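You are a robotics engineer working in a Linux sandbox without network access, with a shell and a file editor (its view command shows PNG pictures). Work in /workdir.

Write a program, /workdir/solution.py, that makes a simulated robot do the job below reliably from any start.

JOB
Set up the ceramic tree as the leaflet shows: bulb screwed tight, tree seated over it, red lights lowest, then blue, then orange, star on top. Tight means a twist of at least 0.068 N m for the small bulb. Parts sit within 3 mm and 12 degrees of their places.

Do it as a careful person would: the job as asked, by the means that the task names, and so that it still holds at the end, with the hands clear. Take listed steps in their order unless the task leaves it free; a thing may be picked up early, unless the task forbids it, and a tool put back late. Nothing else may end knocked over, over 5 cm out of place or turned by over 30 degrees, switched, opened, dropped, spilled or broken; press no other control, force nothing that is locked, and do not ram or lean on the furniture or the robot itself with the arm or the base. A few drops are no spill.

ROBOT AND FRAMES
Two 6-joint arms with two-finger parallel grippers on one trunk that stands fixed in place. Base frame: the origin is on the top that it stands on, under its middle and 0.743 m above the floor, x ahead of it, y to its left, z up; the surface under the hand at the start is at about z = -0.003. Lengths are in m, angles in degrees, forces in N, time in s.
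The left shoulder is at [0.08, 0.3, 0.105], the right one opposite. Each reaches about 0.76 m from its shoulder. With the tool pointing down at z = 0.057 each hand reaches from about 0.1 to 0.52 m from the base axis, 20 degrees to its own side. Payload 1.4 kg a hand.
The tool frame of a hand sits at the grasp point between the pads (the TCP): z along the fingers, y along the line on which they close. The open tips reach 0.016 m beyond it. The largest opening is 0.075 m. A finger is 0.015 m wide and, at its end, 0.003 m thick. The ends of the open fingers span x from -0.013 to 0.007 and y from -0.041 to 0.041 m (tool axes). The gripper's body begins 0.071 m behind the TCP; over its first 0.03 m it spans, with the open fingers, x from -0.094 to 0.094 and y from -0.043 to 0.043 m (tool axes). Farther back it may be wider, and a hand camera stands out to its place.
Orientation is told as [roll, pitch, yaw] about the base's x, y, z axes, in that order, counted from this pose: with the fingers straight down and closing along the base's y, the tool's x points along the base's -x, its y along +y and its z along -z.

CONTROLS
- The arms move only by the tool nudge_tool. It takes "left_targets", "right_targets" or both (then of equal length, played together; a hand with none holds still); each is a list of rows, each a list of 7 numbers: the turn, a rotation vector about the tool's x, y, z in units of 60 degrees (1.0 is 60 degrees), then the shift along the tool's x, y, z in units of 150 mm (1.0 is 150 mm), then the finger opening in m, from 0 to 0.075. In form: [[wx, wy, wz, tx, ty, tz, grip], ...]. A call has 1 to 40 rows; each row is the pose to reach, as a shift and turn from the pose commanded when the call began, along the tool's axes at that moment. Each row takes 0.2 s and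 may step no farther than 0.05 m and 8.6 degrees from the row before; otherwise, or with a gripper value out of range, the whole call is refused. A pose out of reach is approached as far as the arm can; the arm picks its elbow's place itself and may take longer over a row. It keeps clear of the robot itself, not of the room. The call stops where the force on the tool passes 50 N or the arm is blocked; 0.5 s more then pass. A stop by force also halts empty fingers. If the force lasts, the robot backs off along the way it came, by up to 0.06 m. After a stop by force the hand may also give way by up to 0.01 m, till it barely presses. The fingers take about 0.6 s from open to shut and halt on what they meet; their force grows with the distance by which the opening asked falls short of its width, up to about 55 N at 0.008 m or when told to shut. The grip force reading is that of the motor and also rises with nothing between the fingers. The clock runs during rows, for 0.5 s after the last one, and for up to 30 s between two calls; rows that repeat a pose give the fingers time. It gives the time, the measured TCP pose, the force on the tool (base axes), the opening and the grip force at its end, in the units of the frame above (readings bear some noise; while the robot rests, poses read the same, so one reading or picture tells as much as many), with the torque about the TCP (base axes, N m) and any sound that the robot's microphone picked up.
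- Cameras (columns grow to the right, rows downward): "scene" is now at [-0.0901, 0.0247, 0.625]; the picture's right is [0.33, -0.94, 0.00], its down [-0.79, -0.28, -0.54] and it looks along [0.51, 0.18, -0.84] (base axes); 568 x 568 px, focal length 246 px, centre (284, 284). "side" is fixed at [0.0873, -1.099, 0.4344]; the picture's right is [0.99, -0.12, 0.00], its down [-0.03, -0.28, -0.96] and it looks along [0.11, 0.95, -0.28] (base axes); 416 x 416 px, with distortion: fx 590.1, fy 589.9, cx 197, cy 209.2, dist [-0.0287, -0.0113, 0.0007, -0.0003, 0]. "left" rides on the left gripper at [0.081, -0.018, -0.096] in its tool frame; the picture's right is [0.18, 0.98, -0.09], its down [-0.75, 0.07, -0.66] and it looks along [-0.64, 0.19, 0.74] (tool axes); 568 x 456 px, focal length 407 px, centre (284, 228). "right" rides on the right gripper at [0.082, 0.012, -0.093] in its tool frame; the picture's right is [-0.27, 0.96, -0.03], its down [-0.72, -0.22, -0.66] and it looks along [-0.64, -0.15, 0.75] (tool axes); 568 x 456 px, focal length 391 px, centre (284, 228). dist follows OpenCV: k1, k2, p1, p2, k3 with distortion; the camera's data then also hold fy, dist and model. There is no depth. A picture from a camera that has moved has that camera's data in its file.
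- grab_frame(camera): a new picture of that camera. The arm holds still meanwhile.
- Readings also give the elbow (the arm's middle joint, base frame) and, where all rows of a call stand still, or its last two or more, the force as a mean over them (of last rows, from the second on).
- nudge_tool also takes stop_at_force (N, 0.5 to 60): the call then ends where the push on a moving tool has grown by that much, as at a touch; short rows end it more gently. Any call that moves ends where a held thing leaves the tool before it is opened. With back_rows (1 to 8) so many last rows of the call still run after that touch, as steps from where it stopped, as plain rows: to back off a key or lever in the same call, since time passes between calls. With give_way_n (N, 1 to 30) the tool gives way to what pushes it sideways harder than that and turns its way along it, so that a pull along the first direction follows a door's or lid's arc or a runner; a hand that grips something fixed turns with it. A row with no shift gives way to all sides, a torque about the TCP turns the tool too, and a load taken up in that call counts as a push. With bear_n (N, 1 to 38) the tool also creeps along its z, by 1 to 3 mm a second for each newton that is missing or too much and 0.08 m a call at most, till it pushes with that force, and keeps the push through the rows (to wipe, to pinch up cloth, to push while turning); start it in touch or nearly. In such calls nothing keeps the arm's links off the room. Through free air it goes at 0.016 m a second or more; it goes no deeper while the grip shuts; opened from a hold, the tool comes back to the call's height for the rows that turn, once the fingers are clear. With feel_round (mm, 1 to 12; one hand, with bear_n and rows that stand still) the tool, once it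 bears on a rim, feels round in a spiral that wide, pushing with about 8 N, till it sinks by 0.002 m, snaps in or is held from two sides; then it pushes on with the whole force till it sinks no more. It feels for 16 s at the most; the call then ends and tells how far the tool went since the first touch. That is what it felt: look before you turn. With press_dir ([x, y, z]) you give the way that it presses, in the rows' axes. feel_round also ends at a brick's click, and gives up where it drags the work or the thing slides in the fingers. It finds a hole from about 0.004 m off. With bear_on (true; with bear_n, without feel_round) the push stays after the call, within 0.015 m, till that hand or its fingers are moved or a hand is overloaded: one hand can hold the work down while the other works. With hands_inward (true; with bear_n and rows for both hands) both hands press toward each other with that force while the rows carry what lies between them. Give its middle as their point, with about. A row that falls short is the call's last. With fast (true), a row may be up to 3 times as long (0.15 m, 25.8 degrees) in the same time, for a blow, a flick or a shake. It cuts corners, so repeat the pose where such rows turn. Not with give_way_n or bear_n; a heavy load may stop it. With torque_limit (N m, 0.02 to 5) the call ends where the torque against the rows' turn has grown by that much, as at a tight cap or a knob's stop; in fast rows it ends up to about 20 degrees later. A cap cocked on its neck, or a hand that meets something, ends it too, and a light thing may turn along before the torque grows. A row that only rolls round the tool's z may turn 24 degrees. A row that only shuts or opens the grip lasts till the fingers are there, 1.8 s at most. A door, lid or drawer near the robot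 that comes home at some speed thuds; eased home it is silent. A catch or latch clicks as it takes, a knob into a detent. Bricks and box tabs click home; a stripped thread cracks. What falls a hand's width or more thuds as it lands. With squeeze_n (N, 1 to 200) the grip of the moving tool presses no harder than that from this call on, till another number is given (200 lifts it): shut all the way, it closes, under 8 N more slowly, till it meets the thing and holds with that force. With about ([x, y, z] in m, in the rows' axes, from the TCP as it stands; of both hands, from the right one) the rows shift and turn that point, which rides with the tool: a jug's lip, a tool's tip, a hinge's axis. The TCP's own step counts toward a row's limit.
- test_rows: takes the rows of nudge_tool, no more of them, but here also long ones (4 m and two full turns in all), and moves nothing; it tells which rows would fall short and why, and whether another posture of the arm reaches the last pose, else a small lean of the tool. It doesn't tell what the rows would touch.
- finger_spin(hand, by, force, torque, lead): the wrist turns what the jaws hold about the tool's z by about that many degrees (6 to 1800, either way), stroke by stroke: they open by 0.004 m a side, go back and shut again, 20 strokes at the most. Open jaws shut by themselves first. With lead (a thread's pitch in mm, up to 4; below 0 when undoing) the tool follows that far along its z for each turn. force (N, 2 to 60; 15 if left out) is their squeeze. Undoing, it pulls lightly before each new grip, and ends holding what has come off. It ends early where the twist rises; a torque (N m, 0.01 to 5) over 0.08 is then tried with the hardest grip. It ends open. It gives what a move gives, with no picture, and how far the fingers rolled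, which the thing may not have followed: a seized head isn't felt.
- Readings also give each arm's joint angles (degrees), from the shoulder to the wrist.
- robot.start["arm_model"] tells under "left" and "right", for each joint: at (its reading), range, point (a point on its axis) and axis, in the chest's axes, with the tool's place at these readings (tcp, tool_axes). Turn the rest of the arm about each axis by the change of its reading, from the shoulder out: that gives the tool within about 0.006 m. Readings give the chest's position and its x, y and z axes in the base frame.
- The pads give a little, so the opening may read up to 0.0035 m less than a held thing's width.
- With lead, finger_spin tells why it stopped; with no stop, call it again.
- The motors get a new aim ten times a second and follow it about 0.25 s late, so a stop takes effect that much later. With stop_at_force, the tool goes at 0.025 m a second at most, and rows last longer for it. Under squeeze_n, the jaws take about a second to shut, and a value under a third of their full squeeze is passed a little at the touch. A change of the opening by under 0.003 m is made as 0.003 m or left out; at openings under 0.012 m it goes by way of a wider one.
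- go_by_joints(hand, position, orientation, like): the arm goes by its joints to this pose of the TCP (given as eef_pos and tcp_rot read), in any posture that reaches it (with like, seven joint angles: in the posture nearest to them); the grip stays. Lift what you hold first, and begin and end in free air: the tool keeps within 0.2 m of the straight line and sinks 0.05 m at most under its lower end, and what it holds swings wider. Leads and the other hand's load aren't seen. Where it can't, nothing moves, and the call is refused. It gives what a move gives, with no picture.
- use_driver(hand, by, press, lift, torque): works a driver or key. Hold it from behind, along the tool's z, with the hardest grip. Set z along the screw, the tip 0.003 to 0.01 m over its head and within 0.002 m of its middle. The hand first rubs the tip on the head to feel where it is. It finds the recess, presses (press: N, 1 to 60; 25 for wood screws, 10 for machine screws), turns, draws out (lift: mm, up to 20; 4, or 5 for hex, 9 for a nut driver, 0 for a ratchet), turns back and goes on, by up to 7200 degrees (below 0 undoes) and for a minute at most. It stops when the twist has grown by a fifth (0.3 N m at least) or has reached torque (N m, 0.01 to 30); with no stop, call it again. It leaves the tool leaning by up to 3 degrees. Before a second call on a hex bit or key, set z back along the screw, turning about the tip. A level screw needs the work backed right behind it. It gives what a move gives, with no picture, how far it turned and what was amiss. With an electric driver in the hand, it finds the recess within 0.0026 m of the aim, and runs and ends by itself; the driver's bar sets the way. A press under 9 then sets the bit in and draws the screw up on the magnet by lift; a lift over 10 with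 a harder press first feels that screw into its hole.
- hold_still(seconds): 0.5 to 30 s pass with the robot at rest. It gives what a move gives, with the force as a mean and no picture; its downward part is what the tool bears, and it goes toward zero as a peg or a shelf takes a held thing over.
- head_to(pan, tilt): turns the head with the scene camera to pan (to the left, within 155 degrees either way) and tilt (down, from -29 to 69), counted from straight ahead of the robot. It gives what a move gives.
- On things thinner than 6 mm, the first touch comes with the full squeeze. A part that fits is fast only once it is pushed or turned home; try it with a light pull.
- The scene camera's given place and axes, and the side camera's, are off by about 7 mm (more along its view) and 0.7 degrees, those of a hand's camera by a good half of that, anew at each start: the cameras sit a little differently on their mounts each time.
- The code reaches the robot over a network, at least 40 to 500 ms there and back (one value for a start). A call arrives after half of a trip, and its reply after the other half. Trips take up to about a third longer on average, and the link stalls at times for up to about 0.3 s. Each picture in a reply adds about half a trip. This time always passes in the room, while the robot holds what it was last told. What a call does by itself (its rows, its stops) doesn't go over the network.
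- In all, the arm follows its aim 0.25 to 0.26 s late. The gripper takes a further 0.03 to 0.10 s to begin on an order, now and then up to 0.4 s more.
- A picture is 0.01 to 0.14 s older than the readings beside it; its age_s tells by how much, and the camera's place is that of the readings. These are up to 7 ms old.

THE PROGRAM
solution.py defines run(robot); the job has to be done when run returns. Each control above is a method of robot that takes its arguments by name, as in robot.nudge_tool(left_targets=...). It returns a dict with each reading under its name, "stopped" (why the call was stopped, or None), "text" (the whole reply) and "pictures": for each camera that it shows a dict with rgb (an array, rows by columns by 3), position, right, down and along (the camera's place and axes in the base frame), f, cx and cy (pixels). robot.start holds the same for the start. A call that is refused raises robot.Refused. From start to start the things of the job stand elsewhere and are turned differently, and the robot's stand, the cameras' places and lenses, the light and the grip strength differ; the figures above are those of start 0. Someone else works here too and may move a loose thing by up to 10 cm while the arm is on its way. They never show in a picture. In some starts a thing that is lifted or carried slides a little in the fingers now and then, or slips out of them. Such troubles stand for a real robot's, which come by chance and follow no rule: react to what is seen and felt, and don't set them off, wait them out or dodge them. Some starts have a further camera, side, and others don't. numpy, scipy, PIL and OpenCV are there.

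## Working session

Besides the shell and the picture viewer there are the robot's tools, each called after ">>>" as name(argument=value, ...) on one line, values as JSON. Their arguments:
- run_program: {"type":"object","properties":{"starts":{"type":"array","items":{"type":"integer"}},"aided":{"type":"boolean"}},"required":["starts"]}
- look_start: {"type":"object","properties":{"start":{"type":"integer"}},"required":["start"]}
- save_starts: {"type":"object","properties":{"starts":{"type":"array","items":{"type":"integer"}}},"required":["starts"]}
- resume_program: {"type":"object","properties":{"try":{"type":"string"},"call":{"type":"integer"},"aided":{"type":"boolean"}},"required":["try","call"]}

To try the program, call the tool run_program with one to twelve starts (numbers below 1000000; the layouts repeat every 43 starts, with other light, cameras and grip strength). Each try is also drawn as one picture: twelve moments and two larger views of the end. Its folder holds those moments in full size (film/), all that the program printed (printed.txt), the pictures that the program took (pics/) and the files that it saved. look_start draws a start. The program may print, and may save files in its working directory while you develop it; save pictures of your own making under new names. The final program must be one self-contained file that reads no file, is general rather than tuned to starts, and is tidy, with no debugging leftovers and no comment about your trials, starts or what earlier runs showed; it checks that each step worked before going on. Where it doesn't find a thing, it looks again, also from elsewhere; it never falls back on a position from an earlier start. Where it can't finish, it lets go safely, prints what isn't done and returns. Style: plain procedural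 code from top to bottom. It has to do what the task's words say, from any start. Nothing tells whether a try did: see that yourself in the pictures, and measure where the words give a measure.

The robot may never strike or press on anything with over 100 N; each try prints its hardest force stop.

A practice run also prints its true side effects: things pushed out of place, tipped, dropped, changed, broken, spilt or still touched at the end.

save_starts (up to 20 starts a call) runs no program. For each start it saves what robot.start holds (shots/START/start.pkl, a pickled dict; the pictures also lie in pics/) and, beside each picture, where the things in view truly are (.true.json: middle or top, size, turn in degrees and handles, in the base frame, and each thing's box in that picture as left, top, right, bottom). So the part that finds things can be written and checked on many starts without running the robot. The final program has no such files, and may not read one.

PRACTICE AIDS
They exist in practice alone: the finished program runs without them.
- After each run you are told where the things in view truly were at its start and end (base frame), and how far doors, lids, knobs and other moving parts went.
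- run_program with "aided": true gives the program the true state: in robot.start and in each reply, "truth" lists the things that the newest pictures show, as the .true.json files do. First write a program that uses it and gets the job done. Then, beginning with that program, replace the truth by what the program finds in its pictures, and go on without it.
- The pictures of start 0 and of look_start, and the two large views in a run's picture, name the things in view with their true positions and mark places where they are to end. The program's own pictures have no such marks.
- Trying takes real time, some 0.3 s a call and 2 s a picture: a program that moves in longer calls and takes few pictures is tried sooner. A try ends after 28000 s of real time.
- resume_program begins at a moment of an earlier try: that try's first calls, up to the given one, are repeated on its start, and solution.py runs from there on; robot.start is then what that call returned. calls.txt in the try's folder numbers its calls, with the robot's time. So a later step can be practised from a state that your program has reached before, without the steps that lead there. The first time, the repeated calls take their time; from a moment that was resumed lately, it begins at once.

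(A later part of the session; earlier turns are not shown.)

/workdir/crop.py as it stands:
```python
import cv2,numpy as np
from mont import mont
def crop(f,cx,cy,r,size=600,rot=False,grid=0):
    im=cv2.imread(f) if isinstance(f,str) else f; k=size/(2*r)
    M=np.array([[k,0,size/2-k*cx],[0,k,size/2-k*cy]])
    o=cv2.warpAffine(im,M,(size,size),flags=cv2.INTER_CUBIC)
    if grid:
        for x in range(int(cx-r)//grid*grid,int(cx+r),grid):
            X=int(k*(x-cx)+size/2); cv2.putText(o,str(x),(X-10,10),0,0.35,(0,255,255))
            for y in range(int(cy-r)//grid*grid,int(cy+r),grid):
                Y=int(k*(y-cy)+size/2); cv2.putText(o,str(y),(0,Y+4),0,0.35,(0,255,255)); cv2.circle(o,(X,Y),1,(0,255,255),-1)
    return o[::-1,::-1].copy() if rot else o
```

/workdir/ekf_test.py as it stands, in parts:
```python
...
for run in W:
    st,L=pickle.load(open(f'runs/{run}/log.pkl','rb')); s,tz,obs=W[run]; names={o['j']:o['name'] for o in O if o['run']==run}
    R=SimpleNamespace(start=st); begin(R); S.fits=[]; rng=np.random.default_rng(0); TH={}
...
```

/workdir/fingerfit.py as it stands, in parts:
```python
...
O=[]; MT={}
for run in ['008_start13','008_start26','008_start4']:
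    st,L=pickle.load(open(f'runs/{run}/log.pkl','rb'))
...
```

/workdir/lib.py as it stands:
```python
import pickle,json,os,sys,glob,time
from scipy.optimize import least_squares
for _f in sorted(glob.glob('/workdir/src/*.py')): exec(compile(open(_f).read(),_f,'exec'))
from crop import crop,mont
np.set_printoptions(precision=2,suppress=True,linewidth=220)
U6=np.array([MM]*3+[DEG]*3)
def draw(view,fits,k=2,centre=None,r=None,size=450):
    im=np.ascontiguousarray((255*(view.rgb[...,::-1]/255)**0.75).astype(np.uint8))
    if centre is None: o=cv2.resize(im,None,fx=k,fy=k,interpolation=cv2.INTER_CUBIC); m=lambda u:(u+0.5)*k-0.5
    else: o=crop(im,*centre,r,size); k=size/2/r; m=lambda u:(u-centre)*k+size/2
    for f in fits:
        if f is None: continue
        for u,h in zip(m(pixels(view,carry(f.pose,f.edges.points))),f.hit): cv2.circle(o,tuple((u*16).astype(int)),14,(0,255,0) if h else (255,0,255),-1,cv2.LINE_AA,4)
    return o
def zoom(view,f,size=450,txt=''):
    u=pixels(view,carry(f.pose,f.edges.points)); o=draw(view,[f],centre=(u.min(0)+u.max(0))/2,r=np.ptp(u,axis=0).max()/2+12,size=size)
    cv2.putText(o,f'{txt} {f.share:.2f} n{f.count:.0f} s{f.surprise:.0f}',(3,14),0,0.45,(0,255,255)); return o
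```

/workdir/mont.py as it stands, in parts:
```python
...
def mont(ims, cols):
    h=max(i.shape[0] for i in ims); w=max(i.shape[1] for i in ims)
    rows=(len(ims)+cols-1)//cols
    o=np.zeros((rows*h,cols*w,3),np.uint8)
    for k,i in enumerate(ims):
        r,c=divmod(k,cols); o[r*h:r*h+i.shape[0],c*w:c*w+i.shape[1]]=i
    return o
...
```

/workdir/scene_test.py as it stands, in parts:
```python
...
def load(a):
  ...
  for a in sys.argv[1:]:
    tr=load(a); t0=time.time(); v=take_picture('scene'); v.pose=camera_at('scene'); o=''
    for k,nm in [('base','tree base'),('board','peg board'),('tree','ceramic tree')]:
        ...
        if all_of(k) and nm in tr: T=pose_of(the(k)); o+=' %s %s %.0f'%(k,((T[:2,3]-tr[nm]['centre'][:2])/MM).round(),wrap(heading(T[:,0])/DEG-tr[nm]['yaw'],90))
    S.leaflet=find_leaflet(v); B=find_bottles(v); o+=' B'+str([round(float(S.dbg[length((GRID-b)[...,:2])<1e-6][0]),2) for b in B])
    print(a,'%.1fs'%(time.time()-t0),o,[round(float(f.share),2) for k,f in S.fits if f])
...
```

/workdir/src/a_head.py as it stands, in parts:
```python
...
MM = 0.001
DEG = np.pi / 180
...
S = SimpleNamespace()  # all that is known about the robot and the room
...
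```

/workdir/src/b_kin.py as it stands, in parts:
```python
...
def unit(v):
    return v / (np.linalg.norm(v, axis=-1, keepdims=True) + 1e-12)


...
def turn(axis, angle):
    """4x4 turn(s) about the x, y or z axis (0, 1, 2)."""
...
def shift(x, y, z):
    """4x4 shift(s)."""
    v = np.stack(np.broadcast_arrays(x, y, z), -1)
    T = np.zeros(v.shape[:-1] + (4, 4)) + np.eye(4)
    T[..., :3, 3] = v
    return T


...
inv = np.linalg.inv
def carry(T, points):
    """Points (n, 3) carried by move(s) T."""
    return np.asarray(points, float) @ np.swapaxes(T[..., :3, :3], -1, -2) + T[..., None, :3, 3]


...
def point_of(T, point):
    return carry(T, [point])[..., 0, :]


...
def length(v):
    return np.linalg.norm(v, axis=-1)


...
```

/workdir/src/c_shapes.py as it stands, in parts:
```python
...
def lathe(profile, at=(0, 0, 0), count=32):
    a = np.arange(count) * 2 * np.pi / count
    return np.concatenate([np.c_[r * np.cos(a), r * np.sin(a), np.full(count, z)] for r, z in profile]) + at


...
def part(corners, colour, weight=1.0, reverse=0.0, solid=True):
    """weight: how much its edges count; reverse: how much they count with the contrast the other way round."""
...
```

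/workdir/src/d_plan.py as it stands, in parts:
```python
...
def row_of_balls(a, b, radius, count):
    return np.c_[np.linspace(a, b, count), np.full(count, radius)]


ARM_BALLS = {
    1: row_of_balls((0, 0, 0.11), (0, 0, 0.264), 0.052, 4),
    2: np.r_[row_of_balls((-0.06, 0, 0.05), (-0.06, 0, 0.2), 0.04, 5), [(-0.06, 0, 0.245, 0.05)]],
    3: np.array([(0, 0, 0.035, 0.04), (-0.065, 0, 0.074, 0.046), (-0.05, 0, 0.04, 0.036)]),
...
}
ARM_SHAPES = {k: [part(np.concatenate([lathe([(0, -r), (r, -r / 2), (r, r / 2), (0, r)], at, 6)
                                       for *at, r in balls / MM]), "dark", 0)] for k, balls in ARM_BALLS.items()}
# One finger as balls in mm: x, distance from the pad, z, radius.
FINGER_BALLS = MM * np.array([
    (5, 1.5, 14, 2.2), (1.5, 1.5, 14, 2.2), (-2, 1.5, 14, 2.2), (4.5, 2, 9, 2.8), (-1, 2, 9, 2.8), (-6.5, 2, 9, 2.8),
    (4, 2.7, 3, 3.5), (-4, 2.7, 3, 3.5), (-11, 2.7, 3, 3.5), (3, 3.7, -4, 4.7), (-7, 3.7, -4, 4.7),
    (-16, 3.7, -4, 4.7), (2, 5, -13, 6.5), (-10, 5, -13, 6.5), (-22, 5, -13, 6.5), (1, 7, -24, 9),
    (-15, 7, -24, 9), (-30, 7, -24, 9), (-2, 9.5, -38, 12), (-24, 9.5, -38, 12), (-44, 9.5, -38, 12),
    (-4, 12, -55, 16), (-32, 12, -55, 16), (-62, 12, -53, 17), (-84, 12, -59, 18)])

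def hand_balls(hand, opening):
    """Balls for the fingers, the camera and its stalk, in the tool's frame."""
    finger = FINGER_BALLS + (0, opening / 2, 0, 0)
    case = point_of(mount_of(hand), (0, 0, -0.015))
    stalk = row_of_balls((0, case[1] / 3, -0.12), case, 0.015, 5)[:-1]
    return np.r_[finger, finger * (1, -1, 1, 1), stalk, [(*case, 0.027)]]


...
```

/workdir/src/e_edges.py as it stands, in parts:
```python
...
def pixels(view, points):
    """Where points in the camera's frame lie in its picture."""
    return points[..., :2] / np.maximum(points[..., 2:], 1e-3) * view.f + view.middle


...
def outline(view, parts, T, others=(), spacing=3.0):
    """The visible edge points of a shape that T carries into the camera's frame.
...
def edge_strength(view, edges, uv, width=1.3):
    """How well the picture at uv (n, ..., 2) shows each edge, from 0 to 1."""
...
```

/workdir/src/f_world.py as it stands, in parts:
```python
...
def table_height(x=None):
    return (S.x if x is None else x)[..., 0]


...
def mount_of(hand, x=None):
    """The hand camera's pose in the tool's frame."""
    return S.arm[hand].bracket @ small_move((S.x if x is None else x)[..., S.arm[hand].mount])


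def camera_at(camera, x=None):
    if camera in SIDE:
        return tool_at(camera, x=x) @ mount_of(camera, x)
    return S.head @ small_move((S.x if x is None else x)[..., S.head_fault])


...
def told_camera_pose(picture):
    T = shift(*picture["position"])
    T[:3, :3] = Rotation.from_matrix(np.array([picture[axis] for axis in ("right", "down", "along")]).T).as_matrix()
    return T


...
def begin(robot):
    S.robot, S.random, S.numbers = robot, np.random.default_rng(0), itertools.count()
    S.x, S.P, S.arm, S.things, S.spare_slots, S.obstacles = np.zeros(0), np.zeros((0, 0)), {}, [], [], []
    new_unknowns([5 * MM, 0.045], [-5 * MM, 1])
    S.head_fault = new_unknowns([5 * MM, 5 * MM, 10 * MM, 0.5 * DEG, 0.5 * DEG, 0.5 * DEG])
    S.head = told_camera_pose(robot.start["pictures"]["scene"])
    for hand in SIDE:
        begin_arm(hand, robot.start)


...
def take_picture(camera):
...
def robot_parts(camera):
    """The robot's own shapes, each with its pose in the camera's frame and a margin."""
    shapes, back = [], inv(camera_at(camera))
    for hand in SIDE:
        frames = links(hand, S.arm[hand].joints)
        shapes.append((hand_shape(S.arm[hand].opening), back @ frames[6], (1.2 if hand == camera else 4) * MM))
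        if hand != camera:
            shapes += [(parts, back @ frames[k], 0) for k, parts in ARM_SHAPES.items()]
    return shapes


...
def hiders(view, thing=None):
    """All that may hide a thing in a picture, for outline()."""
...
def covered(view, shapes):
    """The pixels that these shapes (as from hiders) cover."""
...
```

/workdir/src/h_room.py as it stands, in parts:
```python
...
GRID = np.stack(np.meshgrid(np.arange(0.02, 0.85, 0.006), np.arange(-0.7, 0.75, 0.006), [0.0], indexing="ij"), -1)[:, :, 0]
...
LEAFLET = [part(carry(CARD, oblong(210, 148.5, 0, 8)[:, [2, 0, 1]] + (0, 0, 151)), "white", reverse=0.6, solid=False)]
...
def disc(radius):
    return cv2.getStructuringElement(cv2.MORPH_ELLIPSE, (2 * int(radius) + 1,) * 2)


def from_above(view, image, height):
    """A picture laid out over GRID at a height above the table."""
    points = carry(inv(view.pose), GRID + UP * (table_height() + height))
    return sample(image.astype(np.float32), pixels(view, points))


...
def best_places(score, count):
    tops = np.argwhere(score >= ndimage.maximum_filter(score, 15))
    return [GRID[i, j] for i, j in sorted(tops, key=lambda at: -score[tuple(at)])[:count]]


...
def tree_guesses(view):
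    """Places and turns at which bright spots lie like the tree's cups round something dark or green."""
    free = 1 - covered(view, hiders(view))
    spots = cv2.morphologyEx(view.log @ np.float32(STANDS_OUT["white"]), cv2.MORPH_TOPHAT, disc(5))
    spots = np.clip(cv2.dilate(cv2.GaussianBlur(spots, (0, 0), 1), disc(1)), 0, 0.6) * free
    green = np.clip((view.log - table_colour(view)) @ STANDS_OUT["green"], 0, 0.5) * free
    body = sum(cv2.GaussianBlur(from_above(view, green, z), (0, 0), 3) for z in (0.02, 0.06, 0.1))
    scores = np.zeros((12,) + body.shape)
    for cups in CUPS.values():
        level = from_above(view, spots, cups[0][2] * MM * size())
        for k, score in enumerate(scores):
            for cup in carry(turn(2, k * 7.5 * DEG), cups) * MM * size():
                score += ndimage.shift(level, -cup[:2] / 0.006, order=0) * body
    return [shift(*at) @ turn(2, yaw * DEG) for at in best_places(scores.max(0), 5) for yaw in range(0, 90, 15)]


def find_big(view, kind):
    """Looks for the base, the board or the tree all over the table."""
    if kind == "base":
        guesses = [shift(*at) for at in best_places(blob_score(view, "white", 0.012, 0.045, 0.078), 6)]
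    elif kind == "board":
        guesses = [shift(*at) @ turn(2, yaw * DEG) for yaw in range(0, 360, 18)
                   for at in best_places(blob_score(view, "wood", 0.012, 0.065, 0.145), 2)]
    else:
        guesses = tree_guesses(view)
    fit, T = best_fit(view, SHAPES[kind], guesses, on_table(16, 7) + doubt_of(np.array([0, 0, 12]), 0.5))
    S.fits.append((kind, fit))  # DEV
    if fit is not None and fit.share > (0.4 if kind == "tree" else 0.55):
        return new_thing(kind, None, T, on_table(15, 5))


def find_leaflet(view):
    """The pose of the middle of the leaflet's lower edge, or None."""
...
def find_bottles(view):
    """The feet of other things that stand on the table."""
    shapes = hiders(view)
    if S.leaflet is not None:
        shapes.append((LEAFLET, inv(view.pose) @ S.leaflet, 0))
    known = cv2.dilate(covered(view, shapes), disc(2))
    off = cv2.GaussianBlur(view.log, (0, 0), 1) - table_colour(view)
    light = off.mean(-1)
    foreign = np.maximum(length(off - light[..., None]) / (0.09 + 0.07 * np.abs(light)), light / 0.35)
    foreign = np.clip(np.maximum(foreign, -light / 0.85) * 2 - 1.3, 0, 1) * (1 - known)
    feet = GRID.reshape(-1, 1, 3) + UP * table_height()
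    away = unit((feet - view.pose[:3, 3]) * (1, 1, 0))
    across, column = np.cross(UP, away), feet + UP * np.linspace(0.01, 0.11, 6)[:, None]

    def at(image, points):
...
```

View /workdir/view/a.png

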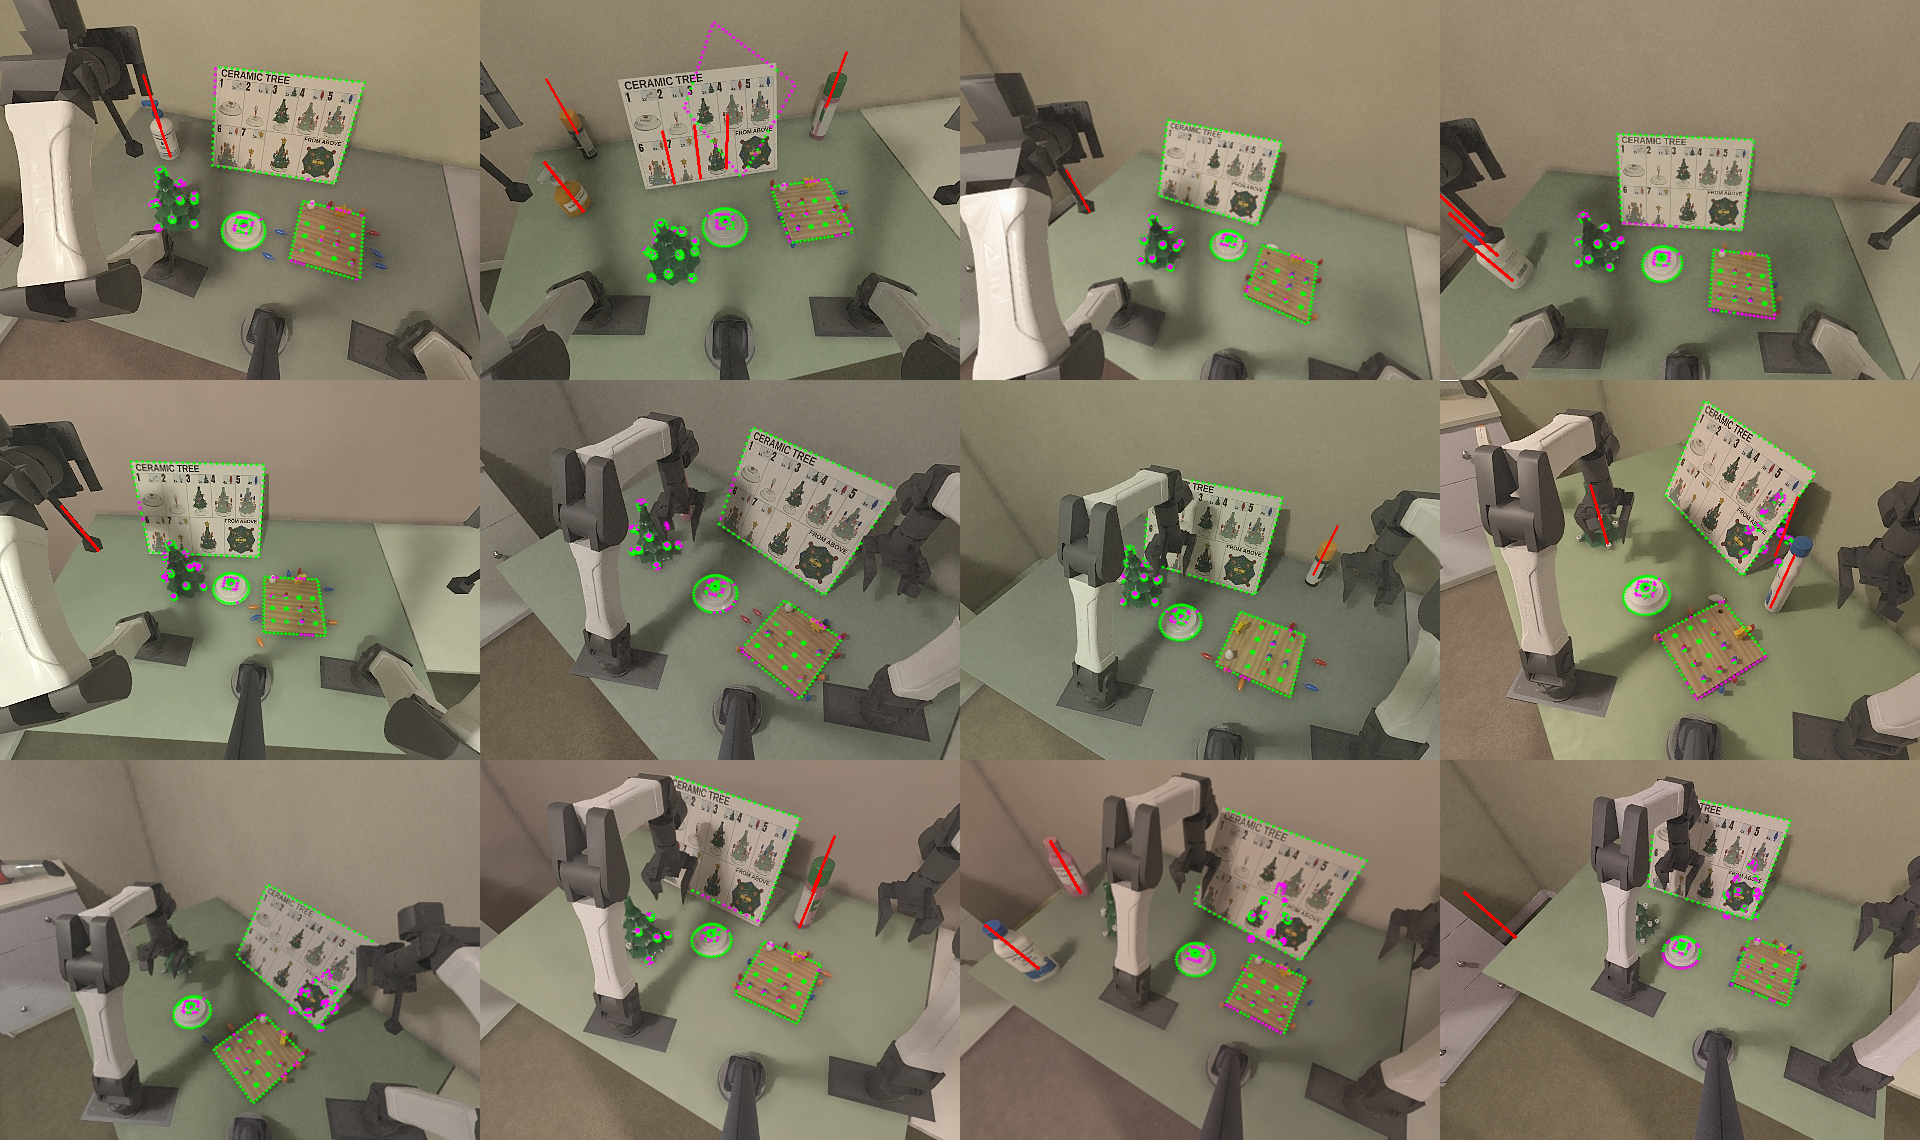

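```bash
cd /workdir && cat > t.py <<'E'
from scene_test import *
tr=load('009_start2'); v=take_picture('scene'); v.pose=camera_at('scene'); view=v
for k in ('base','board','tree'): find_big(v,k)
ink = cv2.morphologyEx(view.log.mean(-1), cv2.MORPH_BLACKHAT, disc(4)) > 0.3
ink = ink & (cv2.dilate(covered(view, hiders(view)), disc(4)) == 0)
for at in best_places(cv2.GaussianBlur(from_above(view, ink, 0.13), (0, 0), 12), 2):
    print(at)
    places = GRID[length(GRID - at + 0.07 * unit(at)) < 0.2]
    for yaw in np.arange(-60, 61, 6) * DEG:
        T = shift(0, 0, table_height()) @ turn(2, yaw)
        edges = outline(view, LEAFLET, inv(view.pose) @ shift(*places.mean(0)) @ T, spacing=14)
        if len(edges.points) > 8:
            uv = pixels(view, carry(inv(view.pose), carry(T, edges.points)[:, None] + places))
            score = edge_strength(view, edges, uv, 2.5).mean(0)
            print(round(yaw/DEG),score.max().round(2),places[score.argmax()][:2],end=' | ')
E
python t.py
```

```text
[0.85 0.18 0.  ]
-60 0.4 [0.63 0.09] | -54 0.37 [0.67 0.08] | -48 0.38 [0.61 0.12] | -42 0.35 [0.63 0.14] | -36 0.36 [0.61 0.15] | -30 0.33 [0.6 0.1] | -24 0.35 [0.6  0.11] | -18 0.31 [0.58 0.16] | -12 0.33 [0.6  0.13] | -6 0.32 [0.58 0.13] | 0 0.33 [0.63 0.12] | 6 0.35 [0.6 0.1] | 12 0.33 [0.64 0.11] | 18 0.31 [0.66 0.1 ] | 24 0.28 [0.71 0.12] | 30 0.29 [0.67 0.09] | 36 0.29 [0.67 0.07] | 42 0.29 [0.66 0.21] | 48 0.3 [0.6  0.19] | 54 0.3 [0.6  0.18] | 60 0.31 [0.64 0.06] | [ 0.39 -0.7   0.  ]
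-60 0.41 [ 0.3  -0.68] | -54 0.39 [ 0.18 -0.7 ] | -48 0.36 [ 0.34 -0.7 ] | -42 0.34 [ 0.33 -0.69] | -36 0.34 [ 0.21 -0.61] | -30 0.33 [ 0.21 -0.62] | -24 0.31 [ 0.18 -0.6 ] | -18 0.3 [ 0.18 -0.64] | -12 0.34 [ 0.16 -0.7 ] | -6 0.32 [ 0.27 -0.68] | 0 0.38 [ 0.25 -0.65] | 6 0.38 [ 0.33 -0.44] | 12 0.4 [ 0.35 -0.52] | 18 0.36 [ 0.37 -0.55] | 24 0.4 [ 0.43 -0.66] | 30 0.42 [ 0.4  -0.63] | 36 0.43 [ 0.42 -0.67] | 42 0.4 [ 0.41 -0.69] | 48 0.4 [ 0.43 -0.69] | 54 0.38 [ 0.32 -0.68] | 60 0.38 [ 0.37 -0.69] | 
```

```bash
cd /workdir && python - <<'E'
import re
p='src/h_room.py'; s=open(p).read()
s=s.replace("""    for at in best_places(cv2.GaussianBlur(from_above(view, ink, 0.13), (0, 0), 12), 2):
        places = GRID[length(GRID - at + 0.07 * unit(at)) < 0.2]""","""    for at in best_places(ndimage.gaussian_filter(from_above(view, ink, 0.15), 12, mode="constant"), 2):
        places = GRID[length(GRID - at + 0.07 * unit(at)) < 0.26]""")
s=s.replace("""    scores = np.zeros((12,) + body.shape)
""","""    if S.leaflet is not None:
        body *= from_above(view, covered(view, [(LEAFLET, inv(view.pose) @ S.leaflet, 0)]), 0) == 0
    scores = np.zeros((12,) + body.shape)
""")
s=s.replace("""(0.4 if kind == "tree" else 0.55)""","""(0.45 if kind == "tree" else 0.55)""")
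open(p,'w').write(s)
p='src/f_world.py'; s=open(p).read()
s=s.replace("""            shapes += [(parts, back @ frames[k], 0) for k, parts in ARM_SHAPES.items()]
""","""            shapes += [(parts, back @ frames[k], 0) for k, parts in ARM_SHAPES.items()]
            shapes.append((wrapped(camera_balls(hand)), back @ frames[6], 0))
""")
s=s.replace("S.spare_slots, S.obstacles = np.zeros(0), np.zeros((0, 0)), {}, [], [], []","S.spare_slots = np.zeros(0), np.zeros((0, 0)), {}, [], []\n    S.leaflet, S.bottles = None, []")
open(p,'w').write(s)
p='src/d_plan.py'; s=open(p).read()
s=s.replace("""ARM_SHAPES = {k: [part(np.concatenate([lathe([(0, -r), (r, -r / 2), (r, r / 2), (0, r)], at, 6)
                                       for *at, r in balls / MM]), "dark", 0)] for k, balls in ARM_BALLS.items()}
""","""ARM_SHAPES = {k: wrapped(balls) for k, balls in ARM_BALLS.items()}
""")
s=s.replace("""

ARM_BALLS = {""","""

def wrapped(balls):
    \"\"\"One convex shape round some balls.\"\"\"
    return [part(np.concatenate([lathe([(0, -r), (r, -r / 2), (r, r / 2), (0, r)], at, 6) for *at, r in balls / MM]),
                 "dark", 0)]


ARM_BALLS = {""")
s=s.replace('''def hand_balls(hand, opening):
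    """Balls for the fingers, the camera and its stalk, in the tool's frame."""
    finger = FINGER_BALLS + (0, opening / 2, 0, 0)
    case = point_of(mount_of(hand), (0, 0, -0.015))
    stalk = row_of_balls((0, case[1] / 3, -0.12), case, 0.015, 5)[:-1]
    return np.r_[finger, finger * (1, -1, 1, 1), stalk, [(*case, 0.027)]]
''','''def camera_balls(hand):
    case = point_of(mount_of(hand), (0, 0, -0.015))
    return np.r_[row_of_balls((0, case[1] / 3, -0.12), case, 0.015, 5)[:-1], [(*case, 0.027)]]


def hand_balls(hand, opening):
    """Balls for the fingers, the camera and its stalk, in the tool's frame."""
    finger = FINGER_BALLS + (0, opening / 2, 0, 0)
    return np.r_[finger, finger * (1, -1, 1, 1), camera_balls(hand)]
''')
open(p,'w').write(s)
p='scene_test.py'; s=open(p).read()
s=s.replace("v.pose=camera_at('scene'); o=''","v.pose=camera_at('scene'); o=''; S.leaflet=find_leaflet(v)").replace("    S.leaflet=find_leaflet(v); B=","    B=")
open(p,'w').write(s)
E
python scene_test.py 009_start0 009_start2 009_start13 009_start4 008_start26 0 1 3 5 6 7 8 9 10 11 12 14 15 16 17 18 19 20 21 23 24 25 27 28 29
```

```text
009_start0 3.8s  base [-4.  1.] -24 tree [ 2. -1.] -3 B[0.76, 0.45] [0.92, 0.88, 0.83, 0.62]
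009_start2 4.0s  base [ -3. -11.] -8 tree [ -3. -11.] 0 B[0.96, 0.58, 0.47, 0.45, 0.45] [0.9, 0.86, 0.74, 0.81]
009_start13 3.7s  base [-3.  0.] -7 tree [-5.  1.] 0 B[] [1.0, 0.87, 0.82, 0.59]
009_start4 3.6s  base [-5.  2.] -22 tree [-1.  2.] -0 B[0.7] [0.89, 0.85, 0.76, 0.61]
008_start26 3.7s  base [13. 14.] 15 tree [ 8. 16.] 2 B[0.44] [0.93, 0.86, 0.81, 0.59]
0 4.2s  base [-4.  1.] -25 B[] [0.97, 0.87, 0.83, 0.4]
1 5.1s  base [-6. -8.] -29 B[0.89, 0.72, 0.46] [0.96, 0.8, 0.87, 0.44]
3 4.9s  base [ 3. -5.] 32 B[0.7] [0.96, 0.83, 0.84, 0.38]
5 4.6s  base [  3. -10.] -35 B[0.74, 0.55, 0.42] [0.98, 0.85, 0.84, 0.36]
6 3.7s  base [3. 7.] -0 B[0.75] [1.0, 0.84, 0.79, 0.41]
7 4.0s  base [ 3. -1.] -35 board [ 2. -5.] -0 tree [-1.  2.] 2 B[0.77, 0.46] [0.87, 0.88, 0.84, 0.6]
8 3.7s  base [ 7. 14.] -27 B[0.86] [0.9, 0.74, 0.81, 0.36]
9 3.6s  base [ 3. -7.] 31 tree [ 6. -9.] -1 B[0.84, 0.48] [0.98, 0.85, 0.8, 0.61]
10 3.8s  base [ 2. -3.] 23 tree [ 2. -1.] 2 B[0.61] [0.98, 0.87, 0.83, 0.66]
11 4.3s  base [-3.  5.] 37 B[0.95, 0.59] [0.99, 0.85, 0.79, 0.35]
12 3.5s  base [7. 4.] 1 board [8. 6.] 0 tree [2. 4.] 0 B[] [1.0, 0.88, 0.74, 0.69]
14 3.7s  base [ 0. -4.] -15 B[0.47, 0.46] [0.98, 0.86, 0.73, 0.42]
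15 4.6s  base [-3. 10.] 39 B[1.0, 0.57] [1.0, 0.87, 0.69, 0.38]
16 4.2s  base [-6. -6.] 43 tree [-7. -1.] 1 B[0.9, 0.89] [0.98, 0.92, 0.74, 0.64]
17 4.4s  base [-2.  3.] -31 B[] [1.0, 0.85, 0.82, 0.42]
18 4.3s  base [  8. -11.] -17 board [10. -8.] -1 B[0.48] [1.0, 0.68, 0.81, 0.4]
19 4.9s  base [-10.   1.] 42 B[0.71, 0.7, 0.54, 0.46] [0.99, 0.81, 0.83, 0.35]
20 4.2s  base [-5.  9.] -42 B[0.7, 0.63, 0.59, 0.57, 0.52, 0.46] [0.95, 0.86, 0.85, 0.35]
21 4.2s  B[0.72, 0.64] [0.56, 0.33, 0.8, 0.4]
23 4.5s  base [-11.  -3.] 15 B[0.7, 0.63] [0.97, 0.75, 0.68, 0.37]
24 4.4s  base [-4. -6.] -13 tree [ -8. -10.] 1 B[0.43] [0.98, 0.92, 0.86, 0.63]
25 4.8s  base [1. 1.] 18 B[0.95, 0.92, 0.43] [0.98, 0.9, 0.74, 0.44]
27 4.3s  base [-0.  0.] -22 tree [-0. -0.] -1 B[0.91] [1.0, 0.89, 0.86, 0.62]
28 4.3s  base [9. 6.] 16 tree [14.  4.] -3 B[0.9, 0.65, 0.5, 0.43] [0.98, 0.69, 0.86, 0.54]
29 4.8s  base [-5. 15.] -20 B[] [0.75, 0.87, 0.9, 0.43]
```

```bash
cd /workdir && cat > t.py <<'E'
from lib import *
ims=[]
for run in ('008_start13','008_start26','008_start4'):
    st,L=pickle.load(open(f'runs/{run}/log.pkl','rb'))
    idx=[i for i,l in enumerate(L) if l['cam']=='right']
    print(run,[(i,np.round(L[i]['pic']['position'],2).tolist()) for i in idx][:26])
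    for i in [idx[k] for k in (6,9,12,15)]:
        im=np.ascontiguousarray(np.asarray(L[i]['pic']['rgb'])[...,::-1]); cv2.putText(im,str(i),(3,14),0,0.5,(0,255,255)); ims.append(cv2.resize(im,None,fx=.85,fy=.85,interpolation=cv2.INTER_AREA))
cv2.imwrite('view/a.png',mont(ims,4))
E
python t.py | cut -c1-700
```

```text
008_start13 [(23, [0.17, -0.33, 0.31]), (24, [0.17, -0.33, 0.31]), (25, [0.17, -0.33, 0.31]), (26, [0.17, -0.33, 0.31]), (27, [0.1, -0.18, 0.17]), (28, [0.09, -0.07, 0.18]), (29, [0.24, 0.03, 0.22]), (30, [0.32, -0.1, 0.23]), (31, [0.32, -0.1, 0.23]), (32, [0.23, 0.16, 0.33]), (33, [0.23, 0.16, 0.33]), (34, [0.23, 0.16, 0.33]), (35, [0.23, 0.16, 0.33]), (36, [0.23, 0.16, 0.33]), (37, [0.16, 0.18, 0.28]), (38, [0.23, -0.21, 0.19]), (39, [0.33, -0.19, 0.22]), (40, [0.36, -0.37, 0.16]), (41, [0.42, 0.02, 0.22]), (42, [0.42, 0.02, 0.22]), (43, [0.42, 0.02, 0.22]), (44, [0.42, 0.02, 0.22]), (45, [0.42, 0.02, 0.22])]
008_start26 [(20, [0.19, -0.33, 0.32]), (21, [0.19, -0.33, 0.32]), (22, [0.18, -0.33, 0.32]), (23, [0.19, -0.33, 0.32]), (24, [0.27, -0.25, 0.2]), (25, [0.18, -0.28, 0.19]), (26, [0.22, -0.15, 0.2]), (27, [0.25, -0.03, 0.2]), (28, [0.27, -0.0, 0.19]), (29, [0.27, -0.0, 0.19]), (30, [0.34, -0.13, 0.22]), (31, [0.34, -0.13, 0.22]), (32, [0.34, -0.13, 0.22]), (33, [0.32, -0.08, 0.23]), (34, [0.31, -0.26, 0.21]), (35, [0.25, 0.11, 0.33]), (36, [0.14, 0.12, 0.19]), (37, [0.14, 0.12, 0.19]), (38, [0.14, 0.12, 0.19]), (39, [0.21, 0.1, 0.22]), (40, [0.21, 0.15, 0.22]), (41, [0.09, 0.22, 0.29]), (42, [0.09, 0.22, 0.29]), (43, [0.14, 0.13, 0.29]), (44, [0.18, 0.06, 0.22]), (45, [0.18, 0.06, 0.22])]
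008_start4 [(29, [0.18, -0.33, 0.32]), (30, [0.18, -0.33, 0.32]), (31, [0.18, -0.33, 0.32]), (32, [0.18, -0.33, 0.32]), (33, [0.22, -0.25, 0.23]), (34, [0.31, -0.27, 0.21]), (35, [0.26, -0.23, 0.25]), (36, [0.35, -0.21, 0.23]), (37, [0.29, -0.13, 0.24]), (38, [0.17, 0.15, 0.29]), (39, [0.17, 0.15, 0.29]), (40, [0.17, 0.14, 0.21]), (41, [0.17, 0.14, 0.21]), (42, [0.16, 0.1, 0.28]), (43, [0.15, 0.07, 0.21]), (44, [0.15, 0.07, 0.21]), (45, [0.06, -0.08, 0.21]), (46, [0.07, -0.19, 0.19]), (47, [0.14, -0.05, 0.16]), (48, [0.2, -0.03, 0.19]), (49, [0.23, -0.05, 0.17]), (50, [0.2, -0.22, 0.19]), (51, [0.19, -0.25, 0.19]), (52, [0.18, -0.07, 0.18]), (53, [0.13, 0.21, 0.33]), (54, [0.13, 0.21, 0.33])
```

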